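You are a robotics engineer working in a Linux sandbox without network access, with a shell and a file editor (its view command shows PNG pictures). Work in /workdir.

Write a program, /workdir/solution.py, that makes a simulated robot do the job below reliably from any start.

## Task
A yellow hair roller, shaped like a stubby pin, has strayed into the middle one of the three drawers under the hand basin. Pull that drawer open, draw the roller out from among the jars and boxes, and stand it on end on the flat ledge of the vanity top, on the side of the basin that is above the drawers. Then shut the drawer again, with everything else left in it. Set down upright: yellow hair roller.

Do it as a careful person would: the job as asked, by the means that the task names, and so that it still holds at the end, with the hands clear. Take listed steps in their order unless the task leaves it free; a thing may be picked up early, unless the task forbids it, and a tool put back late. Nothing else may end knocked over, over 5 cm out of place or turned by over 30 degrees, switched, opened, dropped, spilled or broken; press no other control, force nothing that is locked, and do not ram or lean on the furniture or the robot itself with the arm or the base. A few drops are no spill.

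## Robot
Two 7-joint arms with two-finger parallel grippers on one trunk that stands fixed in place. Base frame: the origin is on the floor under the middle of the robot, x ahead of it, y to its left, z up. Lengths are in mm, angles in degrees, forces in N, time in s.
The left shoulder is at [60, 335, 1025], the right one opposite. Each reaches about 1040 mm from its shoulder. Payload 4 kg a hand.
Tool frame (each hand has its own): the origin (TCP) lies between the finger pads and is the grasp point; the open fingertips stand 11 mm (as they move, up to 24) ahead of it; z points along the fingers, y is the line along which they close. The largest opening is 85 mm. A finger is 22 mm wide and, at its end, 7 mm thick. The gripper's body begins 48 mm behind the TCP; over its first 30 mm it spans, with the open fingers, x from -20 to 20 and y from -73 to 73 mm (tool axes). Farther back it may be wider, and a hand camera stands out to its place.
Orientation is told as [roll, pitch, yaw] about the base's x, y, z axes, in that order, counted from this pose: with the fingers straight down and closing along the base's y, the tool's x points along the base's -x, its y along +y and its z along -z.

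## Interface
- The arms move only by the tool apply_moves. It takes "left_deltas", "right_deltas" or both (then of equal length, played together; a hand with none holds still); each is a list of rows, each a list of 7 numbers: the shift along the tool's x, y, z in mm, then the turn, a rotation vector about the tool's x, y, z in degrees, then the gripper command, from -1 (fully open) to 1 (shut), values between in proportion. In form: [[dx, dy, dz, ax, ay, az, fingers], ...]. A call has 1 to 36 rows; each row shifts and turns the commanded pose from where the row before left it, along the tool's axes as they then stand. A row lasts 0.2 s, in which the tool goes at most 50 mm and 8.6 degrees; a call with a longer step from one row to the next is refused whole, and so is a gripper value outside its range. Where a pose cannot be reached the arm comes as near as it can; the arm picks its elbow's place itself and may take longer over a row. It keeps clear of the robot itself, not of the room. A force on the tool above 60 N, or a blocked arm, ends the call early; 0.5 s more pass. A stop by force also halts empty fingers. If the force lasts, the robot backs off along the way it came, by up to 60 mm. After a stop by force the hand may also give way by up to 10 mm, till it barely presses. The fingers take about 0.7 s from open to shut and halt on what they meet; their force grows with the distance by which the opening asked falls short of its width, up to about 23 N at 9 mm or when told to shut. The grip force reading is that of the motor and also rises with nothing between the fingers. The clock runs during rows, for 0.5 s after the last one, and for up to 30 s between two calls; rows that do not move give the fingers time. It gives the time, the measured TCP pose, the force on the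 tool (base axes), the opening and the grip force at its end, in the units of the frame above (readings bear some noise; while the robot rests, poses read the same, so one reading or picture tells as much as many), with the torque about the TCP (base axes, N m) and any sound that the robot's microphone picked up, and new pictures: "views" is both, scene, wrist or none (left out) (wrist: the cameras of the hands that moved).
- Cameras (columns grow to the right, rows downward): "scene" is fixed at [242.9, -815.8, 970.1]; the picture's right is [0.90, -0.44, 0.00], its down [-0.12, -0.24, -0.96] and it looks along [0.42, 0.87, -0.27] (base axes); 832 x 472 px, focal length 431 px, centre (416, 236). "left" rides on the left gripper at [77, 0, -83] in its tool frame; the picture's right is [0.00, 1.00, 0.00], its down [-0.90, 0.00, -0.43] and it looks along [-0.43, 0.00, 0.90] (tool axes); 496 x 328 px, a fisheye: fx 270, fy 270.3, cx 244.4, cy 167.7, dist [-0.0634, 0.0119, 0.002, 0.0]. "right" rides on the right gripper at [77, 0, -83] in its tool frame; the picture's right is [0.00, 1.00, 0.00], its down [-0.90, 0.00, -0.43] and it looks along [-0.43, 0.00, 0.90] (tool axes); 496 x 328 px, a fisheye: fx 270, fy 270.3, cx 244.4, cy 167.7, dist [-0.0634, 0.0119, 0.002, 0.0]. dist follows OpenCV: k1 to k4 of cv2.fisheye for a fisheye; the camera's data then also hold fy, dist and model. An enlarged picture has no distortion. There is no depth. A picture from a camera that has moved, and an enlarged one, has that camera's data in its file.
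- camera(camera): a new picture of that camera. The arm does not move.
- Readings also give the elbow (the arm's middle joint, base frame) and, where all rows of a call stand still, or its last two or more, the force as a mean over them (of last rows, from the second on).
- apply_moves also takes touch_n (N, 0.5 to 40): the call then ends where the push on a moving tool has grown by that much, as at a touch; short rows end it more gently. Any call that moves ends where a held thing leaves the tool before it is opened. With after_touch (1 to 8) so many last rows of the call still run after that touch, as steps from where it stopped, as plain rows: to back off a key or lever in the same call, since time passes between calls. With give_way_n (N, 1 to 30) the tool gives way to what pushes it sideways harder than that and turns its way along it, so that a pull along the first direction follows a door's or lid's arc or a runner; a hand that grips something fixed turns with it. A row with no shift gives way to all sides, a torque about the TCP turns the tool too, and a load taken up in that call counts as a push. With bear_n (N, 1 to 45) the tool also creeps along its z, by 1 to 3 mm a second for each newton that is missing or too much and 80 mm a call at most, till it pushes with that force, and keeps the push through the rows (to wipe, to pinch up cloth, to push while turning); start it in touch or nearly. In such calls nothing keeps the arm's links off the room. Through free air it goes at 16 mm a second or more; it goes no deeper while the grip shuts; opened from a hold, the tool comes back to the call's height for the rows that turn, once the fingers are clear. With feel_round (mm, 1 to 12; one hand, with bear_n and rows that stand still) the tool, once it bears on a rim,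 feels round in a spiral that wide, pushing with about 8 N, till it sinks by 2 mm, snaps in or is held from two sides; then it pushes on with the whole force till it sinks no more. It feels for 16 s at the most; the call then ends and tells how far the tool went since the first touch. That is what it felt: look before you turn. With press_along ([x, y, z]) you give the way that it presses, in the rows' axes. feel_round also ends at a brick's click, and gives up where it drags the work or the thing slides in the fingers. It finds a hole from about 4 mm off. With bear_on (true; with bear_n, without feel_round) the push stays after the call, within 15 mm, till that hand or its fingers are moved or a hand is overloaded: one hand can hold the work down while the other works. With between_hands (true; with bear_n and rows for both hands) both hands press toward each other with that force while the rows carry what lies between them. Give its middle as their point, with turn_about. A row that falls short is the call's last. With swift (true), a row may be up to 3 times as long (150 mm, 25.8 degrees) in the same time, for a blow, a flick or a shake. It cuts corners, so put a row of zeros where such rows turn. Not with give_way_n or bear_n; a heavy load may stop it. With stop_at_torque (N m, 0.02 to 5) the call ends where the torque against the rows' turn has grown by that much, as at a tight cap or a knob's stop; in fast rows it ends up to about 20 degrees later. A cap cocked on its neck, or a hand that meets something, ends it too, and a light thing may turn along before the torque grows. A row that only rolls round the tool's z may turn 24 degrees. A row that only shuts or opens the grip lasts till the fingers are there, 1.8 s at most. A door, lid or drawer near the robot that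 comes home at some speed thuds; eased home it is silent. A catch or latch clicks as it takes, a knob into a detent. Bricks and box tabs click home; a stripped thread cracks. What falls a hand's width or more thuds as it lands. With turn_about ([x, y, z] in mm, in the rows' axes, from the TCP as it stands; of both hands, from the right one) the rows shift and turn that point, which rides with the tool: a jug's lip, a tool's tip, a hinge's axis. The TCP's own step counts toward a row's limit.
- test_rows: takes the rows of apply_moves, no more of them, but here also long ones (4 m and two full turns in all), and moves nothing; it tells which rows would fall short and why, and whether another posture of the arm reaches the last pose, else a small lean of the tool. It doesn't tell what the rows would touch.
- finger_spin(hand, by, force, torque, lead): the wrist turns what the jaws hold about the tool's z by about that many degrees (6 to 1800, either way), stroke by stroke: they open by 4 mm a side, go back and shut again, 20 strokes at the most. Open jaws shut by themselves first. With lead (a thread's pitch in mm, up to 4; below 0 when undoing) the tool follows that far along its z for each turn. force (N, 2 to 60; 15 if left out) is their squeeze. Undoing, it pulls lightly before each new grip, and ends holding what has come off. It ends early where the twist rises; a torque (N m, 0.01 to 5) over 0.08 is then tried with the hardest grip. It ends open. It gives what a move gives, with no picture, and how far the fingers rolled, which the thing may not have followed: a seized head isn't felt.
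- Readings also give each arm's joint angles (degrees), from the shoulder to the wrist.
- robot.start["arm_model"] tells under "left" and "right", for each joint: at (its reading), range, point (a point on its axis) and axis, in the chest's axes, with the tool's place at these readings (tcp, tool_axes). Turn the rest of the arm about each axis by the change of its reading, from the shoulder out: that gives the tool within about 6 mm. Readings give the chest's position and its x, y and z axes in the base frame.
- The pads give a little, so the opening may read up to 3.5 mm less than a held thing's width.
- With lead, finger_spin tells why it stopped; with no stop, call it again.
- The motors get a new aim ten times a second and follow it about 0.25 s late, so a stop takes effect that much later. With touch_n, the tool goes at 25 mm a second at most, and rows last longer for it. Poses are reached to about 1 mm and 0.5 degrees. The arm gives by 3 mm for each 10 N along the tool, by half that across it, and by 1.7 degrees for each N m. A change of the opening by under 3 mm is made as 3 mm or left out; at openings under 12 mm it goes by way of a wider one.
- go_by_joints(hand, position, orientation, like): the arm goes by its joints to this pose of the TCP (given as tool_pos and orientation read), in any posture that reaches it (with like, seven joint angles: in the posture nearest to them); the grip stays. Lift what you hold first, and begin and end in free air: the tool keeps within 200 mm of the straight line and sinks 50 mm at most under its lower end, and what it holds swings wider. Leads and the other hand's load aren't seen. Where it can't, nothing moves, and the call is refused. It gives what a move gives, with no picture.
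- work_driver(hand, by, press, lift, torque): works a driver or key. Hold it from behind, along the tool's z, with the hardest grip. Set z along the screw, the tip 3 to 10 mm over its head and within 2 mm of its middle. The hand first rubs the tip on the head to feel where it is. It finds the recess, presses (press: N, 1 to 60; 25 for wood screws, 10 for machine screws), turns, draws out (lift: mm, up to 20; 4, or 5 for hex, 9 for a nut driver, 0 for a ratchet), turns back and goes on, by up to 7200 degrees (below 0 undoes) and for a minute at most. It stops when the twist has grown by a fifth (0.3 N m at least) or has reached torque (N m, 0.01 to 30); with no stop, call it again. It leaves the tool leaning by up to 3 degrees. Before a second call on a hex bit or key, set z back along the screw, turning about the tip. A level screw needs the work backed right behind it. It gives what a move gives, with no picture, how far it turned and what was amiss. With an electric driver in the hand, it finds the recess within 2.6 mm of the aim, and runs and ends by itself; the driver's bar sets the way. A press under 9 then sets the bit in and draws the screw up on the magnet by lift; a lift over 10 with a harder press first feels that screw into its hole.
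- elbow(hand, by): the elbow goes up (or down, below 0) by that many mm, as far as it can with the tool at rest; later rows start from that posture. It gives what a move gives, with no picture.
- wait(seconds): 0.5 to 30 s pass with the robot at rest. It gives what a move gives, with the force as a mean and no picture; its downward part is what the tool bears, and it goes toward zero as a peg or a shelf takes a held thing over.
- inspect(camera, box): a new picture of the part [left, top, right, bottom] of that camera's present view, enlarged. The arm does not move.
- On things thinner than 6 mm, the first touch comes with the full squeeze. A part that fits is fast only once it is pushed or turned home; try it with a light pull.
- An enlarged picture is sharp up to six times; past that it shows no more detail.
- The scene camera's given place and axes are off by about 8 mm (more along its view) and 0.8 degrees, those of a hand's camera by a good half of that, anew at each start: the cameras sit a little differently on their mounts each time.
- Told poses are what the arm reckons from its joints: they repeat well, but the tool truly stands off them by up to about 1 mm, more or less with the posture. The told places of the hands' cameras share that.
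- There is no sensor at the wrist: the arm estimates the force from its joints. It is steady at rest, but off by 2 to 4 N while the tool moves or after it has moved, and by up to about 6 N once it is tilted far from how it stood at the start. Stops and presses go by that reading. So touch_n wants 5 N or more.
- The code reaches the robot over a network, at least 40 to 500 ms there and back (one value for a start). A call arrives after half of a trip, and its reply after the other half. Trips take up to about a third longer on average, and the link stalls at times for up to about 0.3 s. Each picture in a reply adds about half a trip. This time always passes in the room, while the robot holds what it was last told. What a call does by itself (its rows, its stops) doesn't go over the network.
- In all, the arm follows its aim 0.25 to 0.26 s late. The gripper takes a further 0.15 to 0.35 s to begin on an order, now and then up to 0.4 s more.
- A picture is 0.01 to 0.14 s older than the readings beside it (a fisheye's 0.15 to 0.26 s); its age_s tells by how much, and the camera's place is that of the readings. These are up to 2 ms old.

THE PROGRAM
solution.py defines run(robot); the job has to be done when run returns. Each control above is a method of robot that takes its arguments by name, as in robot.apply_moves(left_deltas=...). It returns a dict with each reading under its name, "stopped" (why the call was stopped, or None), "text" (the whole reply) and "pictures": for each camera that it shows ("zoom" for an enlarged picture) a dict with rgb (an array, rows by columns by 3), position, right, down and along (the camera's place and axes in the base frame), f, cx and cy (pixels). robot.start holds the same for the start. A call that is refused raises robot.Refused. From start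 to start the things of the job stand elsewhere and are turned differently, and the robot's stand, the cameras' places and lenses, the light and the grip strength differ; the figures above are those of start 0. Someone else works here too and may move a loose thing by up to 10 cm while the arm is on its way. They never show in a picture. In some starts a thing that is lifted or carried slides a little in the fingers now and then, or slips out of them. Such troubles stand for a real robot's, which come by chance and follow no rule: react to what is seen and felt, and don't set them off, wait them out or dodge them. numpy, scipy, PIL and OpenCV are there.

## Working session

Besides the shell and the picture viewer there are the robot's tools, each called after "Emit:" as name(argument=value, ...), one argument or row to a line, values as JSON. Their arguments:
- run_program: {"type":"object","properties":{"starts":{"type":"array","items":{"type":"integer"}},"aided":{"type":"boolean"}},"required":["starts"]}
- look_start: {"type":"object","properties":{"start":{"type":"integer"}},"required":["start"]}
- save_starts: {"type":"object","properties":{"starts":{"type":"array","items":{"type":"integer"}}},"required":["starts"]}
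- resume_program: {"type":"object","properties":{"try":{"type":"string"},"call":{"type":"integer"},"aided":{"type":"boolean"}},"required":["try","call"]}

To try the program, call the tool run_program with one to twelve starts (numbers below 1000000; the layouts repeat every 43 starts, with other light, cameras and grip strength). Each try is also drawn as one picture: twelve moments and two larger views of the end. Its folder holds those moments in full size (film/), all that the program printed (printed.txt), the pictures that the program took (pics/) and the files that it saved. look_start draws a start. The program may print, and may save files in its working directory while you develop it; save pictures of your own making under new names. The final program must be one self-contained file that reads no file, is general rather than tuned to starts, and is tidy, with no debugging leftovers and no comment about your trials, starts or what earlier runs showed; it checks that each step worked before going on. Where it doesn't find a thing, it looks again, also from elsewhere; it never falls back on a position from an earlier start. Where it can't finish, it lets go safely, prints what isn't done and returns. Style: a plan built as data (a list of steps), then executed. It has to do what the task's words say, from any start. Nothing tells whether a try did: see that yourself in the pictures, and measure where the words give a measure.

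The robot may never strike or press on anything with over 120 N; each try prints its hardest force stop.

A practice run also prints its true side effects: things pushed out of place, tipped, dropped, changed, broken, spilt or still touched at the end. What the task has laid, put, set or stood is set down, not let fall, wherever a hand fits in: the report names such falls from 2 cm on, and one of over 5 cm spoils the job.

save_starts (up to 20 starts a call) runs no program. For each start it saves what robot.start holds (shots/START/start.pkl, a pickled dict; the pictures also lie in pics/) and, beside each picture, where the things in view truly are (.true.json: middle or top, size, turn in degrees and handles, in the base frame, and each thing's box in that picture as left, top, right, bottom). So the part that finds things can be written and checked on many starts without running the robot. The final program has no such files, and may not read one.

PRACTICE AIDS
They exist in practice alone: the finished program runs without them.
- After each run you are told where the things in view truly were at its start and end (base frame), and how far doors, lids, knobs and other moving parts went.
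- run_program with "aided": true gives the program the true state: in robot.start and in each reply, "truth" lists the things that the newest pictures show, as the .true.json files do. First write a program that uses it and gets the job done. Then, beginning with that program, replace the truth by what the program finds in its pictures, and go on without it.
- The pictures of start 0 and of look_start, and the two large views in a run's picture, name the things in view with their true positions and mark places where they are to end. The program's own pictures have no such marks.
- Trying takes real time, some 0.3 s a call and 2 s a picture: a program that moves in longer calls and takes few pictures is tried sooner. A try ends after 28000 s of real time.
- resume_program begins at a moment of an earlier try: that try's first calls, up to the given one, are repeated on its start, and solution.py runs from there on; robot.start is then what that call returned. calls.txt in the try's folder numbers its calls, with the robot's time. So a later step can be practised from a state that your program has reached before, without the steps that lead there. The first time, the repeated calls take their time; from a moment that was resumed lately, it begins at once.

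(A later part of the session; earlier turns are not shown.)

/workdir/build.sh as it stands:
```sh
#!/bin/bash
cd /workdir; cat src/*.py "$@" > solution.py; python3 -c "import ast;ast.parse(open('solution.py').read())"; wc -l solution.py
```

```bash
cd /workdir; ps aux | grep harness | head; tail -n 8 /tmp/hard.txt | cut -c1-400; ./build.sh; sed -n 1,470p solution.py
```

```text
agent     3764  0.0  0.0   4320  2672 ?        S    03:59   0:00 grep harness
basin 1 (648, 57) [227 150] [-99  -7   0]  v g68>UP OK | clear 149 cpu 6
basin 2 (748, 57) [193 165] [-7 99  0]  [the arm fell short] g90e>L g37>UP OK | clear 134 cpu 27
basin 3 (698, 57) [213 139] [85 51  0]  v g105>UP OK | clear 61 cpu 30
basin 4 (648, 7) [193 165] [ 93 -35   0]  v g105>UP OK | clear 129 cpu 34
basin 5 (698, 7) [201 137] [ 33 -94   0]  v g105>UP OK | clear 66 cpu 23
basin 6 (648, 107) [204 184] [-97 -23   0]  v g68>UP OK | clear 139 cpu 7
inverted 0 (698, 107) [  61 -107] [   0    0 -100]  g75>L [there is no way back t] [there is no way back t] [there is no way back t] [there is no way back t] [there is no way back t] [there is no way back t] [there is no way back t] [there is no way back t] [there is no way back t] [there is no way back t] [there is no way back t] | clear 128 cpu 91
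inverted 1 (648, 57) [ 126 -127] [   0    0 -100]  g119>L g105>UP OK | clear 151 cpu 77
1240 solution.py
"""Take the yellow hair roller out of the vanity's middle drawer and stand it on the ledge.

The left hand does the work, guided by its own camera; the right hand keeps out of its way.
Lengths are in mm, angles in degrees, places in the robot's base frame.
"""
import functools
import itertools
from collections import namedtuple

import cv2
import numpy as np
from scipy.ndimage import map_coordinates
from scipy.optimize import least_squares, minimize
from scipy.spatial.transform import Rotation

X, Y, UP = np.eye(3)

# The left arm: its shoulder, the way from TCP to wrist, and how far the wrist gets from the shoulder.
SHOULDER, HAND_LENGTH, ARM_LENGTH = np.array([60.0, 335.0, 1025.0]), 309.5, 732.0
FOREARM_RADIUS, FOREARM_MARGIN = 46.0, 18.0
OPEN, CAMERA = 85.0, np.array([77.0, 0.0, -83.0])

# The roller: a spool with a hollow in its upper end.
ROLLER_RADIUS, ROLLER_HALF, WAIST_RADIUS, FLANGE = 13.8, 28.5, 11.3, 4.7

# The vanity's knobs, and its measures from the middle drawer's knob.
KNOB_RADIUS, KNOB_HEIGHT, KNOB_SPACING = 16.0, 371.0, 209.0
TRAVEL, DRAWER_FLOOR, TOP = 288.0, -81.0, 409.0
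LEDGE = np.array([[55.0, -175.0, TOP - 4], [400.0, -82.0, TOP + 4]])
LEDGE_SPOT, FRONT_LEDGE_SPOT = np.array([[105.0, -120.0, TOP], [72.0, -120.0, TOP]])
DRAWER_SPOT = np.array([140.0, -98.0, DRAWER_FLOOR])

Pose = namedtuple("Pose", "place axes")
Roller = namedtuple("Roller", "centre axis")  # the axis points to the hollow end


class Trouble(Exception):
    """A step did not work."""


def unit(v):
    v = np.asarray(v, float)
    return v / np.maximum(np.linalg.norm(v, axis=-1, keepdims=True), 1e-9)


def turn(axis, degrees):
    return Rotation.from_rotvec(np.multiply.outer(np.radians(degrees), unit(axis))).as_matrix()


def tool_axes(roll, pitch, yaw):
    """The tool's axes, as columns, for an orientation as the robot tells it."""
    return Rotation.from_euler("xyz", [roll, pitch, yaw], degrees=True).as_matrix() @ np.diag([-1.0, 1.0, -1.0])


def angle_between(a, b):
    return np.degrees(np.arccos(np.clip(np.sum(unit(a) * unit(b), axis=-1), -1, 1)))


def across_axis(axis):
    """Two directions at right angles to the axis; the first one is level."""
    x, y, z = axis
    level = unit([-y, x, 0] if abs(z) < 0.999 else [0, z, -y])
    return np.array([level, level @ [[0, z, -y], [-z, 0, x], [y, -x, 0]]])


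def grid(*values):
    return np.array(list(itertools.product(*values)), float)


# ---------------------------------------------------------------- the hand and the room

def linkage(opening):
    """The y and z of a finger's tip and of its joints, from the pad back to the palm."""
    angle = np.arccos((opening / 2 - 5.7) / 57.5) - np.radians(49.9)
    sin, cos = np.sin(angle), np.cos(angle)
    follower = np.array([opening / 2 + 7.5, 37 * sin + 44 * cos - 77.5])
    driver = [30.6 + 31.5 * cos + 4.1 * sin, 31.5 * sin - 4.1 * cos - 83.5]
    return np.array([follower + [-7.5, 44.5], follower, follower + [18, -6.5], driver, [30.6, -83.5]])


def balls(points, radius):
    return np.c_[points, np.full(len(points), radius)]


def block(low, high, spacing, radius=0.0):
    """Balls that fill a box."""
    spans = [(a + radius, b - radius) for a, b in zip(low, high)]
    return balls(grid(*(np.linspace(a, b, int(np.ceil((b - a) / spacing)) + 1) for a, b in spans)), radius)


@functools.lru_cache
def hand_shape(opening, closed=None):
    """The hand as balls in tool axes, with the room that the fingertips need as they shut."""
    joints = linkage(opening)
    side, tip = joints[0, 0], linkage(closed or opening)[0, 1]
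    links = np.vstack([np.linspace(a, b, 4) for a, b in zip(joints[1:], joints[2:])])
    finger = np.vstack([block([-11, side, tip - 40], [11, side + 7, tip], 7.5, 3.5),
                        balls(grid([-11, 11], [side, side + 7], [tip]), 0.0),
                        *(balls(np.c_[np.full(len(links), x), links], 9.0) for x in (-7, 7))])
    return np.vstack([finger, finger * [1, -1, 1, 1],
                      block([-20, -36, -90], [20, 36, -48], 30, 10.0),
                      balls(np.linspace(-105 * UP, -255 * UP, 7), 40.0),
                      balls(np.linspace(-275 * UP, -335 * UP, 3), 52.0),
                      block([-56, -15, -120], [-32, 15, -83], 25, 4.0),
                      block([40, -15, -125], [100, 15, -86], 25, 4.0),
                      block([35, -52, -175], [78, 52, -137], 32, 6.0)])


class Arm:
    """The arm's chain of joints, for foreseeing where the forearm will be."""

    def __init__(self, model, chest):
        self.angles = np.array(model["at"])
        self.points = np.vstack([model["point"], model["tcp"]]) + chest
        self.axes = np.vstack([unit(model["axis"]), model["tool_axes"]])

    def posed(self, angles):
        """The places of the joints and of the TCP; the axes of the joints and of the tool."""
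        points, axes = self.points.copy(), self.axes.copy()
        for i, angle in enumerate(angles - self.angles):
            spin = turn(axes[i], angle).T
            points[i:], axes[i:] = points[i] + (points[i:] - points[i]) @ spin, axes[i:] @ spin
        return points, axes

    def forearm_along(self, angles, poses):
        """Points from elbow to wrist at each of the poses, if the joints turn as little as they can."""
        forearms = []
        for pose in poses:
            points, axes = self.posed(angles)
            effects = np.c_[np.cross(axes[:7], points[7] - points[:7]) / 1000, axes[:7]]
            error = np.r_[(pose.place - points[7]) / 1000, Rotation.from_matrix(pose.axes @ axes[7:]).as_rotvec()]
            angles = angles + np.degrees(effects @ np.linalg.solve(effects.T @ effects + 1e-4 * np.eye(6), error))
            forearms.append(np.linspace(points[3], points[5], 9))
        return np.array(forearms)


def box_distance(points, low, high):
    x, y, z = (np.maximum(low[i] - points[..., i], points[..., i] - high[i]) for i in range(3))
    outside = np.sqrt(np.maximum(x, 0) ** 2 + np.maximum(y, 0) ** 2 + np.maximum(z, 0) ** 2)
    return outside + np.minimum(np.maximum(np.maximum(x, y), z), 0)


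class Room:
    """The vanity with its middle drawer pulled out, as boxes."""

    CABINET = [[10, -207, -371], [455, 560, TOP]]
    BASIN, BASIN_RADII = np.array([210.0, 160.0, TOP]), np.array([152.0, 207.0, 132.0])
    FITTINGS = [[[-10, -16, 193], [23, 16, 225]],  # the top drawer's knob
                [[305, 135, TOP], [455, 205, 525]],  # the tap
                [[430, -207, TOP], [500, 560, 1400]]]  # the back wall
    DRAWER = [[[-10, -16, -16], [23, 16, 16]], [[23, -172, -110], [48, 172, 101]],
              [[23, -168, -110], [400, -152, 61]], [[23, 152, -110], [400, 168, 61]]]
    ROBOT_STAND = np.array([[-200, -500, 640], [185, 500, 757]])

    def __init__(self, knob):
        self.knob, self.open_knob = knob, knob - TRAVEL * X
        self.floor = knob[2] + DRAWER_FLOOR
        self.boxes = [*(knob + np.array(self.FITTINGS)), *(self.open_knob + np.array(self.DRAWER)), self.ROBOT_STAND]
        self.contents = []
        self.open_spots = [self.open_knob + DRAWER_SPOT, knob + FRONT_LEDGE_SPOT]  # where the hand has the most room

    def distance(self, points):
        """How far the points are from anything solid but the drawer's floor."""
        local = points - self.knob
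        basin = (1 - np.linalg.norm((local - self.BASIN) / self.BASIN_RADII, axis=-1)) * self.BASIN_RADII.min()
        nearest = np.maximum(box_distance(local, *self.CABINET), basin)
        for low, high in self.boxes + self.contents:
            nearest = np.minimum(nearest, box_distance(points, low, high))
        return nearest

    def clearance(self, places, axes, shape):
        """The room round the shape at each of the tool's poses. Over the floor, known well, less will do."""
        points = places[:, None] + shape[:, :3] @ np.swapaxes(axes, 1, 2)
        clear = 4 * (points[..., 2] - shape[:, 3] - self.floor).min(axis=1)
        above = clear > -20
        if above.any():
            clear[above] = np.minimum(clear[above], (self.distance(points[above]) - shape[:, 3]).min(axis=1))
        return clear

    def support_under(self, point):
        """The height of the flat face under the point."""
        boxes = self.boxes + self.contents + [self.knob + np.array(self.CABINET)]
        return max((high[2] for low, high in boxes if high[2] < point[2]
                    and np.all(low[:2] < point[:2]) and np.all(point[:2] < high[:2])), default=self.floor)


# ---------------------------------------------------------------- seeing

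class View:
    """A picture with its camera."""

    def __init__(self, picture, correction=0.0):
        self.rgb = cv2.GaussianBlur(picture["rgb"].astype(np.float32), (0, 0), 0.7)
        self.position = np.asarray(picture["position"], float) + correction
        self.axes = np.array([picture[k] for k in ("right", "down", "along")], float)
        self.focal = np.array([picture["f"], picture.get("fy", picture["f"])])
        self.centre = np.array([picture["cx"], picture["cy"]]) - 0.5
        self.dist = picture["dist"] if picture.get("model") == "fisheye" else None

    def _stretch(self, angle):
        return 1 + sum(k * angle ** (2 * i + 2) for i, k in enumerate(self.dist))

    def project(self, points):
        local = (np.asarray(points, float) - self.position) @ self.axes.T
        side, ahead = local[..., :2], local[..., 2:]
        if self.dist is None:
            return self.centre + self.focal * side / np.maximum(ahead, 1e-6)
        angle = np.minimum(np.arctan2(np.linalg.norm(side, axis=-1, keepdims=True), ahead), 1.6)
        return self.centre + self.focal * unit(side) * angle * self._stretch(angle)

    def rays(self, pixels):
        side = (np.asarray(pixels, float) - self.centre) / self.focal
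        size = np.linalg.norm(side, axis=-1, keepdims=True)
        angle = np.arctan(size)
        if self.dist is not None:
            for _ in range(8):
                angle = size / self._stretch(angle)
        return np.concatenate([unit(side) * np.sin(angle), np.cos(angle)], axis=-1) @ self.axes

    def sample(self, channel, points):
        """The channel's values where the points appear; nan outside the picture."""
        pixels = self.project(points)
        return map_coordinates(channel, [pixels[..., 1], pixels[..., 0]], order=1, cval=np.nan)

    def log_grey(self):
        return np.log(self.rgb.mean(axis=2) + 8)

    def warmth(self):
        red, green, blue = np.moveaxis(self.rgb, 2, 0)
        return ((red + green) / 2 - blue) / ((red + green + blue) / 3 + 25)

    def yellowness(self):
        red, green, blue = np.moveaxis(self.rgb, 2, 0)
        return (np.minimum(red, green) - blue - np.abs(red - 1.15 * green) / 2) / (np.maximum(red, green) + 15)

    def has_hue(self, low, high):
        hue, saturation, _ = np.moveaxis(cv2.cvtColor(self.rgb / 255, cv2.COLOR_RGB2HSV), 2, 0)
        return ((low < hue) & (hue < high) & (saturation > 0.3)).astype(np.float32)


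def without_gaps(mask):
    return cv2.morphologyEx(mask.astype(np.uint8), cv2.MORPH_CLOSE, np.ones((3, 3), np.uint8))


def climb(score, tries, step):
    """The best of the tries, refined, with its score."""
    first = tries[np.argmax(score(tries))]
    simplex = np.vstack([first, first + step * np.eye(len(first))])
    best = minimize(lambda p: -score(p[None])[0], first, method="Nelder-Mead",
                    options=dict(initial_simplex=simplex, xatol=0.05, fatol=1e-5))
    return best.x, -best.fun


def camera_offset(view, tcp, axes, opening):
    """How far the hand camera sits from its told place (tool axes), by the edges of the open pads."""
    along = np.linspace(0.1, 0.9, 12)[:, None]
    tip = linkage(opening)[0, 1]
    edges, outward = [], []
    for y in (-opening / 2, opening / 2):
        corner = np.array([-11.0, y, tip])
        edges += [corner + along * 22 * X, corner - along * 34 * UP]
        outward += [np.tile(UP, (12, 1)), np.tile(-X, (12, 1))]
    edges, outward = np.vstack(edges), np.vstack(outward) * 1.5
    grey = view.log_grey()

    def score(offsets):
        light, dark = (view.sample(grey, tcp + (edges + s * outward - offsets[:, None]) @ axes.T) for s in (1, -1))
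        return np.nan_to_num(np.tanh(light - dark)).mean(axis=1)

    steps = np.arange(-15, 15.1, 1.5)
    offset, contrast = climb(score, grid(steps, steps, steps), 1.0)
    return offset if contrast > 0.15 else None


def knob_contrast(view, warmth, places, height, inner, outer):
    """How much warmer in colour a knob's head at each place would be than the drawer front round it."""
    centres = np.c_[places, np.full(len(places), height)]
    ring = turn(X, np.arange(0, 360, 15)) @ Y
    head, front = (view.sample(warmth, centres[:, None] + radius * ring) for radius in (inner, outer))
    return np.nan_to_num(np.clip(head - front, -0.12, 0.12)).mean(axis=1)


def find_knob_column(view):
    """The middle one of three knobs that stand one above the other, or None."""
    warmth = view.warmth()

    def score(places):
        each = [knob_contrast(view, warmth, places, KNOB_HEIGHT + i * KNOB_SPACING, 7, 30) for i in (-1, 0, 1)]
        return np.mean(each, axis=0) + np.min(each, axis=0)

    place, contrast = climb(score, grid(np.arange(520, 950, 6), np.arange(-300, 450, 5)), 3.0)
    return np.r_[place, KNOB_HEIGHT] if contrast > 0.06 else None


def find_knob(view, guess, within):
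    """The middle of the knob's head, by its outline, at most so far in x from the guess; or None."""
    warmth = view.warmth()

    def score(places):
        return np.mean([knob_contrast(view, warmth, places, KNOB_HEIGHT, KNOB_RADIUS - gap, KNOB_RADIUS + gap)
                        for gap in (1.0, 2.5)], axis=0)

    place, contrast = climb(score, guess[:2] + grid(np.arange(-within, within, 2), np.arange(-24, 25, 2)), 1.5)
    return np.r_[place, KNOB_HEIGHT] if contrast > 0.025 else None


def find_contents(views, room):
    """Boxes round the teal cartons and the blue-lidded jars, whose tops most views show at the same place."""
    xs, ys = np.arange(48, 312, 3), np.arange(-150, 151, 3)
    boxes = []
    for hues, height in (((150, 198), 40), ((202, 240), 71)):
        tops = room.open_knob + grid(xs, ys, [DRAWER_FLOOR + height])
        shown = np.array([view.sample(view.has_hue(*hues), tops) for view in views])
        seen = np.nansum(shown, axis=0) > 0.55 * np.isfinite(shown).sum(axis=0)
        count, labels = cv2.connectedComponents(without_gaps(seen.reshape(len(xs), -1)))
        patches = [tops[labels.ravel() == label] for label in range(1, count)]
        boxes += [np.array([p.min(axis=0) - [4, 4, height], p.max(axis=0) + [4, 4, 0]]) for p in patches if len(p) > 40]
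    return boxes


# ---------------------------------------------------------------- seeing the roller

Sighting = namedtuple("Sighting", "view rays")  # rays through the roller's outline
GOOD_FIT, FAIR_FIT, POOR_FIT = 0.4, 0.55, 0.7  # misfits of an outline
YELLOW = 0.28


def yellow_patch(view, zone):
    """The outline, in pixels, of the largest yellow patch that may lie in the zone (a box); or None."""
    yellowness = view.yellowness()
    usual = np.median(np.r_[yellowness[yellowness > YELLOW], 0])
    share = 0.7 if zone[0][2] > KNOB_HEIGHT + 200 else 0.5  # the glossy top shows a pale mirror image of the roller
    mask = without_gaps(yellowness > max(YELLOW, share * usual))
    patches = cv2.findContours(mask, cv2.RETR_EXTERNAL, cv2.CHAIN_APPROX_NONE)[0]
    for patch in sorted(patches, key=cv2.contourArea, reverse=True):
        pixels = patch[:, 0].astype(float)
        sight_line = view.position + np.arange(40, 900, 5)[:, None] * view.rays(pixels.mean(axis=0))
        if cv2.contourArea(patch) > 30 and box_distance(sight_line, *zone).min() < 0:
            return pixels
    return None


def ring_distance(along, across, half, radius):
    along, across = np.abs(along) - half, across - radius
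    return np.hypot(np.maximum(along, 0), np.maximum(across, 0)) + np.minimum(np.maximum(along, across), 0)


def outline_misses(roller, origin, rays):
    """By how much each ray passes the spool (above 0) or cuts into it (below 0)."""
    depths = (rays @ (roller.centre - origin))[:, None] + np.arange(-34, 34.1, 1.0)
    points = origin - roller.centre + depths[..., None] * rays[:, None]
    along = points @ roller.axis
    across = np.sqrt(np.maximum(np.sum(points ** 2, axis=-1) - along ** 2, 0))
    waist = ring_distance(along, across, ROLLER_HALF, WAIST_RADIUS)
    flanges = ring_distance(np.abs(along) - ROLLER_HALF + FLANGE / 2, across, FLANGE / 2, ROLLER_RADIUS)
    return np.minimum(waist, flanges).min(axis=1)


def fit_roller(sightings, guess, shifts, turns=(), stiffness=0.0):
    """The guess, shifted and its axis swung along the given directions till it fits the outlines; and the misfit."""
    shifts, turns = np.reshape(shifts, (-1, 3)), np.reshape(turns, (-1, 3))
    # Each camera may stand a little off its told place, at a price.
    prices = np.repeat([stiffness, 3 * stiffness, 0.7], [len(shifts), len(turns), 3 * len(sightings)])

    def unpack(values):
        shift, swing, slacks = np.split(values, [len(shifts), len(shifts) + len(turns)])
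        axis = unit(guess.axis + swing @ turns / ROLLER_HALF)
        return Roller(guess.centre + shift @ shifts, axis), slacks.reshape(-1, 3)

    def residuals(values):
        roller, slacks = unpack(values)
        misses = np.concatenate([outline_misses(roller, view.position + slack, rays)
                                 for (view, rays), slack in zip(sightings, slacks)])
        # Where something hides a part of the roller, the outline cuts in: that counts for little.
        return np.r_[np.where(misses < 0, 0.8 * np.tanh(misses / 0.8), misses), prices * values]

    def slopes(values):
        return np.transpose([residuals(values + step) for step in 0.2 * np.eye(len(values))] - residuals(values)) / 0.2

    fit = least_squares(residuals, np.zeros(len(prices)), slopes, loss="soft_l1", x_scale=3.0, max_nfev=25)
    return unpack(fit.x)[0], np.sqrt(np.mean(fit.fun ** 2))


def likeliest(guesses, sightings):
    """The few guesses that come nearest to the outlines."""
    def misses(guess):
        return sum(np.abs(outline_misses(guess, view.position, rays)).mean() for view, rays in sightings)

    return sorted(guesses, key=misses)[:4]


def best_fit(fits):
    return min(fits, key=lambda fit: fit[1])


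def freedoms(roller):
    """The directions in which a roller that stands, lies or leans can shift, and those in which its axis can swing."""
    if abs(roller.axis[2]) > 0.9999:
        return [X, Y], []
    if abs(roller.axis[2]) < 0.0001:
        return [X, Y], across_axis(roller.axis)[:1]
    return np.eye(3), across_axis(roller.axis)


def locate_roller(room, sightings):
    """The roller's pose from its outlines in two or more views, and the misfit."""
    normals = [np.eye(3) - np.outer(d, d) for d in (unit(rays.mean(axis=0)) for _, rays in sightings)]
    centre = np.linalg.solve(sum(normals), sum(n @ view.position for n, (view, _) in zip(normals, sightings)))
    axes = [UP, *(turn(UP, np.arange(0, 180, 20)) @ X), *(turn(UP, np.arange(0, 360, 30)) @ unit(X + UP))]
    guesses = likeliest([Roller(centre, axis) for axis in axes], sightings)
    roller, misfit = best_fit(fit_roller(sightings, guess, np.eye(3), across_axis(guess.axis)) for guess in guesses)
    for axis, height in ((UP, ROLLER_HALF), (unit(roller.axis * [1, 1, 0]), ROLLER_RADIUS)):
        resting = Roller(np.r_[roller.centre[:2], room.support_under(roller.centre) + height], axis)
        if abs(axis @ roller.axis) > np.cos(np.radians(8)) and abs(resting.centre[2] - roller.centre[2]) < 9:
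            roller, misfit = fit_roller(sightings, resting, *freedoms(resting))
    return roller, misfit


def clear_of_pads(sighting, pose, opening):
    """The sighting without its outline on the pads, which glow yellow beside the roller."""
    view, rays = sighting
    points = (view.position + np.arange(60, 190, 2)[:, None, None] * rays - pose.place) @ pose.axes
    points[..., 1] = np.abs(points[..., 1])
    pad = [-11, opening / 2, -60], [11, opening / 2 + 7, linkage(opening)[0, 1]]
    return Sighting(view, rays[box_distance(points, *pad).min(axis=0) > 2.5])


def locate_in_hand(sighting, pose, held):
    """The pose of a roller that lay so in the fingers and may have slid since, and the misfit."""
    if len(sighting.rays) < 10:
        return None, np.inf
    x, y, z = pose.axes.T

    def slid(dx, dz, angle):
        return Roller(pose.place + pose.axes @ held.centre + dx * x + dz * z, turn(y, angle) @ pose.axes @ held.axis)

    def refined(guess):
        return fit_roller([sighting], guess, [x, z], np.cross(y, guess.axis), stiffness=0.1)

    fit = refined(slid(0, 0, 0))
    if fit[1] > GOOD_FIT:
        steps = np.arange(-36, 37, 6)
        guesses = likeliest(itertools.starmap(slid, grid(steps, steps, np.arange(-60, 61, 15))), [sighting])
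        fit = best_fit([fit, *map(refined, guesses)])
    return fit


def hollow_vote(roller, sighting):
    """Above 0 if the view shows the axis pointing to the hollow end, below 0 if away; 0 if it shows no end."""
    view = sighting.view
    toward = unit(view.position - roller.centre)
    end = np.sign(toward @ roller.axis)
    face = fit_roller([sighting], roller, across_axis(toward))[0].centre + end * ROLLER_HALF * roller.axis
    facing = end * roller.axis @ unit(view.position - face)
    ring = turn(roller.axis, np.arange(0, 360, 20)) @ across_axis(roller.axis)[0]
    if facing < 0.2 or np.mean(view.sample(view.yellowness(), face + 10 * ring) > YELLOW) < 0.8:
        return 0.0
    rim, *hollow = view.sample(view.log_grey(), face + np.multiply.outer([9.0, 6.5, 5.5, 4.5], ring))
    return end * facing * (np.nanmedian(rim - np.min(hollow, axis=0)) - 0.09)


# ---------------------------------------------------------------- planning grips

# A way to hold the roller: how it lies in tool axes before and after the fingers shut.
Hold = namedtuple("Hold", "before after opening width cost")
# A pose of the tool, and what it is for: the hold that it takes, or the place where it leaves the roller.
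Option = namedtuple("Option", "cost pose purpose")
SPINS = turn(X, np.arange(0, 360, 7.5))
REGRIP_COST = 20
LIFT = 35 * UP
```

```bash
cd /workdir; sed -n 461,830p solution.py
```

```text
# ---------------------------------------------------------------- planning grips

# A way to hold the roller: how it lies in tool axes before and after the fingers shut.
Hold = namedtuple("Hold", "before after opening width cost")
# A pose of the tool, and what it is for: the hold that it takes, or the place where it leaves the roller.
Option = namedtuple("Option", "cost pose purpose")
SPINS = turn(X, np.arange(0, 360, 7.5))
REGRIP_COST = 20
LIFT = 35 * UP


def lean_and_heading(axes):
    """The tool's lean from straight down (a rotation vector) and its heading within the wrist's range."""
    fingers = axes[..., 2]
    lean = unit(np.cross(-UP, fingers)) * np.radians(angle_between(-UP, fingers))[..., None]
    upright = Rotation.from_rotvec(-lean).as_matrix() @ axes
    return lean, (np.degrees(np.arctan2(-upright[..., 0, 1], upright[..., 1, 1])) + 45) % 360 - 45


def axis_points(roller):
    return roller.centre + np.arange(-ROLLER_HALF, ROLLER_HALF)[:, None] * roller.axis


def length_between_pads(held, beyond=0):
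    x, _, z = axis_points(held).T
    return np.sum((np.abs(x) < 11) & (-13 < z) & (z < 23 + beyond))


def side_hold(angle, depth, rise, skew, margin):
    """The pads on the roller's sides, the hand at an angle to its axis; None if they would cover too little."""
    axis = turn(Y, -angle) @ -UP
    before, after = (Roller(depth * UP - rise * a, a) for a in (unit(axis + np.tan(np.radians(skew)) * Y), axis))
    x, y, _ = np.abs(axis_points(before).T)
    opening, covered = 2 * np.ceil(ROLLER_RADIUS + margin + y[x < 17].max()), length_between_pads(after)
    cost = 0.35 * max(32 - covered, 0) + 0.3 * abs(rise) + 0.25 * (depth - 8) + 0.7 * abs(skew) + 0.5 * (10 - margin)
    return Hold(before, after, opening, 2 * ROLLER_RADIUS, cost) if covered >= 16 else None


def end_hold(depth, side, margin):
    """The pads on the roller's ends."""
    roller = Roller(depth * UP, side * Y)
    return Hold(roller, roller, 2 * (ROLLER_HALF + margin), 2 * ROLLER_HALF, 0.4 * depth + 0.5 * (10 - margin))


@functools.lru_cache
def all_holds(depths=(8, 12, 15, 19), skews=(-22, -11, 0, 11, 22), margins=(4, 10)):
    angles, rises = [*range(-165, 180, 15), 37, 52, 68], (-16, -6, 2, 10, 17)
    holds = [side_hold(*p) for p in itertools.product(angles, depths, rises, skews, margins)]
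    holds += [end_hold(*p) for p in itertools.product((12, 19), (-1, 1), margins)]
    return sorted(filter(None, holds), key=lambda hold: hold.cost)


def by_cost(options):
    return sorted(options, key=lambda option: option.cost)


def least_cost(options):
    return min((option.cost for option in options), default=np.inf)


def rated_poses(room, places, axes, shape):
    """The poses that will do, the best first: those where the hand has room and the arm is at ease."""
    stretch = np.linalg.norm(places - HAND_LENGTH * axes[..., 2] - SHOULDER, axis=1)
    sees = axes[:, 2] @ CAMERA > -25  # from lower down, the top's edge would hide the fingers from the camera
    able = np.flatnonzero((stretch < ARM_LENGTH) & (stretch > 300) & (axes[:, 2, 2] < 0.3) & sees)
    options = []
    for i, clear in zip(able, room.clearance(places[able], axes[able], shape)):
        if clear > 1 and (twist := abs(lean_and_heading(axes[i])[1] - 135)) < 170:
            strain = max(stretch[i] - 680, 0) ** 2 / 200 + twist / 40 + 15 * max(axes[i, 2, 2] + 0.3, 0)
            options.append(Option(40 * np.exp(-clear / 4) + strain, Pose(places[i], axes[i]), None))
    return by_cost(options)


def poses_for(room, held, roller, shape):
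    """The tool's poses, all round the roller's axis, that bring a roller so held to that place."""
    in_tool, in_room = (np.vstack([r.axis, across_axis(r.axis)]) for r in (held, roller))
    axes = in_room.T @ SPINS @ in_tool
    places = roller.centre - axes @ held.centre
    return [option._replace(purpose=roller) for option in rated_poses(room, places, axes, shape)]


def ways_to_stand(room, held, shape):
    """The options for standing the held roller on the ledge."""
    goals = [Roller(room.knob + spot + ROLLER_HALF * UP, UP) for spot in (LEDGE_SPOT, FRONT_LEDGE_SPOT)]
    return by_cost(option._replace(cost=option.cost + 4 * rank)
                   for rank, goal in enumerate(goals) for option in poses_for(room, held, goal, shape))


def ways_to_rest(room, held, shape, rests):
    """The options for putting the held roller down for a new grip, in one of the rated ways."""
    return by_cost(option._replace(cost=option.cost / 2 + rest.cost)
                   for rest in rests for option in poses_for(room, held, rest.purpose, shape))


def ways_to_grip(room, roller, ways_on):
    """The options for gripping the roller, each rated together with the best way on that its hold leaves."""
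    grips, best = [], np.inf
    for hold in all_holds():
        if hold.cost > best + 3:
            break
        shape = hand_shape(hold.opening, hold.width)
        poses = poses_for(room, hold.before, roller, shape)
        if poses and (onward := ways_on(room, hold.after, shape)):
            extra = hold.cost + onward[0].cost
            grips += [Option(cost + extra, pose, hold) for cost, pose, _ in poses]
            best = min(best, poses[0].cost + extra)
    return (Option(cost, pose, hold) for cost, pose, hold in by_cost(grips)
            if is_clear(room, [backed_off(pose), pose, shifted(pose, LIFT)], hand_shape(hold.opening)))


def rated_rests(room):
    """The ways in which the roller can rest in the drawer or on the ledge, rated by the grips that it then takes."""
    lying = [(ROLLER_RADIUS, axis) for axis in turn(UP, np.arange(0, 360, 30)) @ X]
    on_end = [(ROLLER_HALF, UP), (ROLLER_HALF, -UP)]
    rests = [Roller(spot + height * UP, axis) for spot in room.open_spots for height, axis in lying + on_end]
    gripping, resting, onward = [], [], []  # the costs for each hold: at each rest, and from there to the goal
    for hold in all_holds(depths=(19,), skews=(-22, 0, 22), margins=(7,)):
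        shape = hand_shape(hold.opening, hold.width)
        gripping.append([hold.cost + least_cost(poses_for(room, hold.before, rest, shape)) for rest in rests])
        resting.append([least_cost(poses_for(room, hold.after, rest, shape)) / 2 for rest in rests])
        onward.append(least_cost(ways_to_stand(room, hold.after, shape)))
    for _ in range(4):  # each round looks one more grip ahead
        ratings = REGRIP_COST + np.min(np.transpose(gripping) + onward, axis=1)
        onward = np.minimum(onward, np.min(resting + ratings, axis=1))
    return [Option(min(rating, 12 * REGRIP_COST), None, rest) for rating, rest in zip(ratings, rests)]


def ways_to_view(room, roller):
    """The options for looking at either end of the roller from close by."""
    options = []
    for end, depth, slant, spin in grid((1, -1), (110, 180), (54, 68), range(0, 360, 45)):
        centre = np.array([10.0, 0.0, depth])
        toward = unit(CAMERA - centre)
        seen = Roller(centre, end * turn(toward, spin) @ turn(Y, slant) @ toward)
        face = roller.centre + end * ROLLER_HALF * roller.axis
        for option in poses_for(room, seen, roller, hand_shape(OPEN)):
            sight_line = np.linspace(face, option.pose.place + option.pose.axes @ CAMERA)
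            if room.distance(sight_line[4:]).min() > 6:
                options.append(option)
    return by_cost(options)


def points_on_top(roller, toward):
    """Points on the roller's upper side, from its middle to the end that lies that way."""
    centre, axis = roller
    if abs(axis[2]) > 0.97:
        return [centre + ROLLER_HALF * UP + ahead * unit(toward) for ahead in (0, 8)]
    ridge = centre + ROLLER_RADIUS * unit(UP - axis[2] * axis)
    return [ridge + np.copysign(along, axis @ toward) * axis + ahead * unit(toward)
            for ahead, along in grid((-2, 7), (0, 11, 22))]


def ways_to_press(room, points):
    """The options for setting the lowest part of the shut fingertips on one of the points, the earlier the better."""
    leans = np.arange(-42, 43, 7)
    axes = np.array([tool_axes(roll, pitch, 0) @ turn(UP, twist)
                     for roll, pitch, twist in grid(leans, leans, range(0, 360, 30))])
    lowest = np.einsum("nij,nj->ni", axes, linkage(0)[0, 1] * UP - unit(axes[:, 2] * [11, 7, 0]) * [11, 7, 0])
    for point in points:
        options = rated_poses(room, point - lowest, axes, hand_shape(0))
        yield from varied(by_cost(Option(cost + 0.4 * angle_between(pose.axes[:, 2], -UP), pose, None)
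                                  for cost, pose, _ in options))


def varied(options, shunned=()):
    """The first dozen options whose poses are unlike each other and unlike the shunned ones."""
    seen = list(shunned)
    for option in options:
        place, axes = option.pose
        if all(np.abs(axes - other.axes).max() > 0.2 or np.linalg.norm(place - other.place) > 15 for other in seen):
            seen.append(option.pose)
            yield option
        if len(seen) == len(shunned) + 12:
            return


# ---------------------------------------------------------------- planning ways

def shifted(pose, by):
    return Pose(pose.place + by, pose.axes)


def backed_off(pose, distance=70.0):
    return shifted(pose, -distance * pose.axes[:, 2])


def swung(pose, by):
    """The pose with the fingers moved by so much, and the wrist as little as may be."""
    pivot = np.cross(pose.axes[:, 2], by) / HAND_LENGTH
    return Pose(pose.place + by, Rotation.from_rotvec(pivot).as_matrix() @ pose.axes)


def raised_to(pose, z):
    return shifted(pose, max(z - pose.place[2], 0) * UP)


def blend(a, b, share):
    """The pose that share of the way from a to b; the wrist turns within its range."""
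    (lean_a, heading_a), (lean_b, heading_b) = lean_and_heading(a.axes), lean_and_heading(b.axes)
    lean = Rotation.from_rotvec(lean_a + share * (lean_b - lean_a)).as_matrix()
    heading = heading_a + share * (heading_b - heading_a)
    return Pose(a.place + share * (b.place - a.place), lean @ tool_axes(0, 0, heading))


def swing_between(a, b):
    """No less than the angle through which the tool turns from a to b."""
    (lean_a, heading_a), (lean_b, heading_b) = lean_and_heading(a.axes), lean_and_heading(b.axes)
    return np.degrees(np.linalg.norm(lean_b - lean_a)) + abs(heading_b - heading_a)


def subdivide(way, step, swing):
    """The way as poses that lie at most a step and a swing apart."""
    poses = [way[0]]
    for a, b in zip(way, way[1:]):
        count = int(np.ceil(max(np.linalg.norm(b.place - a.place) / step, swing_between(a, b) / swing) - 1e-6))
        poses += [blend(a, b, (i + 1) / count) for i in range(count)]
    return poses


def possible_ways(room, start, goal):
    """Ways from start to goal. Between drawer and top they rise over the drawer, not over the room's floor."""
    front, back = sorted((start, goal), key=lambda pose: pose.place[0])
    if front.place[0] < room.knob[0] - 30 < back.place[0]:
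        for rise, shares in itertools.product((65, 130), ((0, 0), (0, 0.5), (0, 1), (0.5, 0.5), (0.5, 1), (1, 1))):
            ends = raised_to(front, room.knob[2] + 150), raised_to(back, room.knob[2] + TOP + rise)
            shaft = [Pose(np.r_[(room.open_knob + DRAWER_SPOT)[:2], end.place[2]], blend(front, back, share).axes)
                     for end, share in zip(ends, shares)]
            way = [front, ends[0], *shaft, ends[1], back]
            yield way if front is start else way[::-1]
    else:
        yield [start, goal]
        for z in max(start.place[2], goal.place[2]) + np.array([0, 60, 130, 190]):
            yield [start, raised_to(start, z), raised_to(goal, z), goal]


def clearance_along(room, way, shape):
    places, axes = map(np.array, zip(*subdivide(way, 12, 3)))
    return room.clearance(places, axes, shape)


def is_clear(room, way, shape):
    return clearance_along(room, way, shape).min() > 0.5


def clear_ways(room, start, goal, shape):
    """The ways on which the shape touches nothing, the shortest and roomiest first."""
    rated = []
    for way in possible_ways(room, start, goal):
        clear = clearance_along(room, way, shape)
        if clear.min() > min(6, clear[0] - 0.5, max(clear[-1] - 0.5, 0.5)):
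            rated.append((np.sum(1 + 20 * np.exp(-np.maximum(clear, 0) / 6)), way[1:]))
    return [way for _, way in sorted(rated, key=lambda pair: pair[0])]


# ---------------------------------------------------------------- driving a hand

class Hand:
    """One arm with its gripper and camera. A move that does not end as asked raises Trouble."""

    def __init__(self, robot, side):
        self.robot, self.side, self.reading = robot, side, robot.start
        self.arm = Arm(robot.start["arm_model"][side], robot.start["chest position"])
        self.asked_opening = OPEN
        self.camera_offset = None

    def _read(self, name):
        return np.array(self.reading[f"{self.side}_{name}"], float)

    @property
    def pose(self):
        return Pose(self._read("tool_pos"), tool_axes(*self._read("orientation")))

    @property
    def opening(self):
        return float(np.clip(self._read("width"), 0, OPEN))

    @property
    def joints(self):
        return self._read("joint angles")

    def is_holding(self):
        return self.asked_opening == 0 and self.opening > 12

    def elbow_is_in(self):
        """Whether the elbow has swung toward the trunk, which it would meet as the hand goes down."""
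        return self.joints[2] > 10

    def _rows(self, poses):
        grip = np.interp(self.asked_opening, [0, 1, OPEN], [1, 0.99, -1])
        rows = [[*a.axes.T @ (b.place - a.place), *Rotation.from_matrix(a.axes.T @ b.axes).as_rotvec(degrees=True),
                 grip] for a, b in zip(poses, poses[1:])]
        return {f"{self.side}_deltas": np.array(rows).tolist()}

    def can_follow(self, way, room):
        """Whether the arm reaches along the way, with its forearm clear of the room."""
        forearms = self.arm.forearm_along(self.joints, subdivide([self.pose, *way], 12, 3))
        clear = room.distance(forearms).min(axis=1) - FOREARM_RADIUS
        if clear.min() < min(FOREARM_MARGIN, clear[0] - 3):
            return False
        poses = subdivide([self.pose, *way], 150, 30)
        return len(poses) < 2 or "fall short" not in self.robot.test_rows(**self._rows(poses[:37]))["text"]

    def miss(self, goal):
        return np.linalg.norm(self.pose.place - goal.place)

    def push(self, *way, step, **options):
        """Go through the poses, against a load if need be. Tells whether a touch (touch_n) ended the move."""
        poses = subdivide([self.pose, *way], step, 7.0)[1:]
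        for first in range(0, len(poses), 36):
            part = poses[first:first + 36]
            self.reading = self.robot.apply_moves(**self._rows([self.pose, *part]), **options)
            stopped = self.reading["stopped"]
            if stopped and "as much as was asked" in stopped:
                return True
            if stopped or self.miss(part[-1]) > 20:
                raise Trouble(stopped or "the arm fell short")
        return False

    def move(self, *way, step=40.0):
        """Go through the poses in free air, and make up for what is left at the end."""
        self.push(*way, step=step)
        if self.miss(way[-1]) > 2.5:
            self.push(way[-1], step=10)
        if self.miss(way[-1]) > 6:
            raise Trouble("the hand did not get to its goal")

    def wipe(self, goal, force):
        """Move the tool while it presses downward."""
        rows = self._rows(subdivide([self.pose, goal], 5, 7))
        self.reading = self.robot.apply_moves(**rows, bear_n=force, press_along=(-self.pose.axes[2]).tolist())

    def go_by_joints(self, place, orientation, like):
        self.reading = self.robot.go_by_joints(hand=self.side, position=place, orientation=orientation, like=like)
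        if self.reading["stopped"]:
            raise Trouble(self.reading["stopped"])

    def fingers(self, opening):
        if opening != self.asked_opening:
            self.asked_opening = opening
            self.reading = self.robot.apply_moves(**self._rows([self.pose, self.pose]))

    def _view(self, picture):
        return View(picture, 0.0 if self.camera_offset is None else self.pose.axes @ self.camera_offset)

    def look(self):
        return self._view(self.robot.camera(camera=self.side)["pictures"][self.side])

    def zoom(self, view, middle, half):
        """An enlargement of the square of pixels round the middle."""
        size = view.rgb.shape[1::-1]
        box = np.clip([middle - half, middle + half], 0, size).astype(int).ravel().tolist()
        return self._view(self.robot.inspect(camera=self.side, box=box)["pictures"]["zoom"])

    def sight_roller(self, view, zone):
        """A sharp outline of the roller, if the view shows all of it in the zone; else None."""
        pixels = yellow_patch(view, zone)
        size = np.array(view.rgb.shape[1::-1])
        if pixels is None or pixels.min() < 2 or np.any(pixels.max(axis=0) > size - 3):
            return None
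        low, high = pixels.min(axis=0), pixels.max(axis=0)
        zoom = self.zoom(view, (low + high) / 2, max(0.7 * (high - low).max(), 42))
        pixels = yellow_patch(zoom, zone)
        if pixels is None:
            return None
        return Sighting(zoom, zoom.rays(pixels[np.linspace(0, len(pixels) - 1, 70).astype(int)]))


# ---------------------------------------------------------------- the job
```

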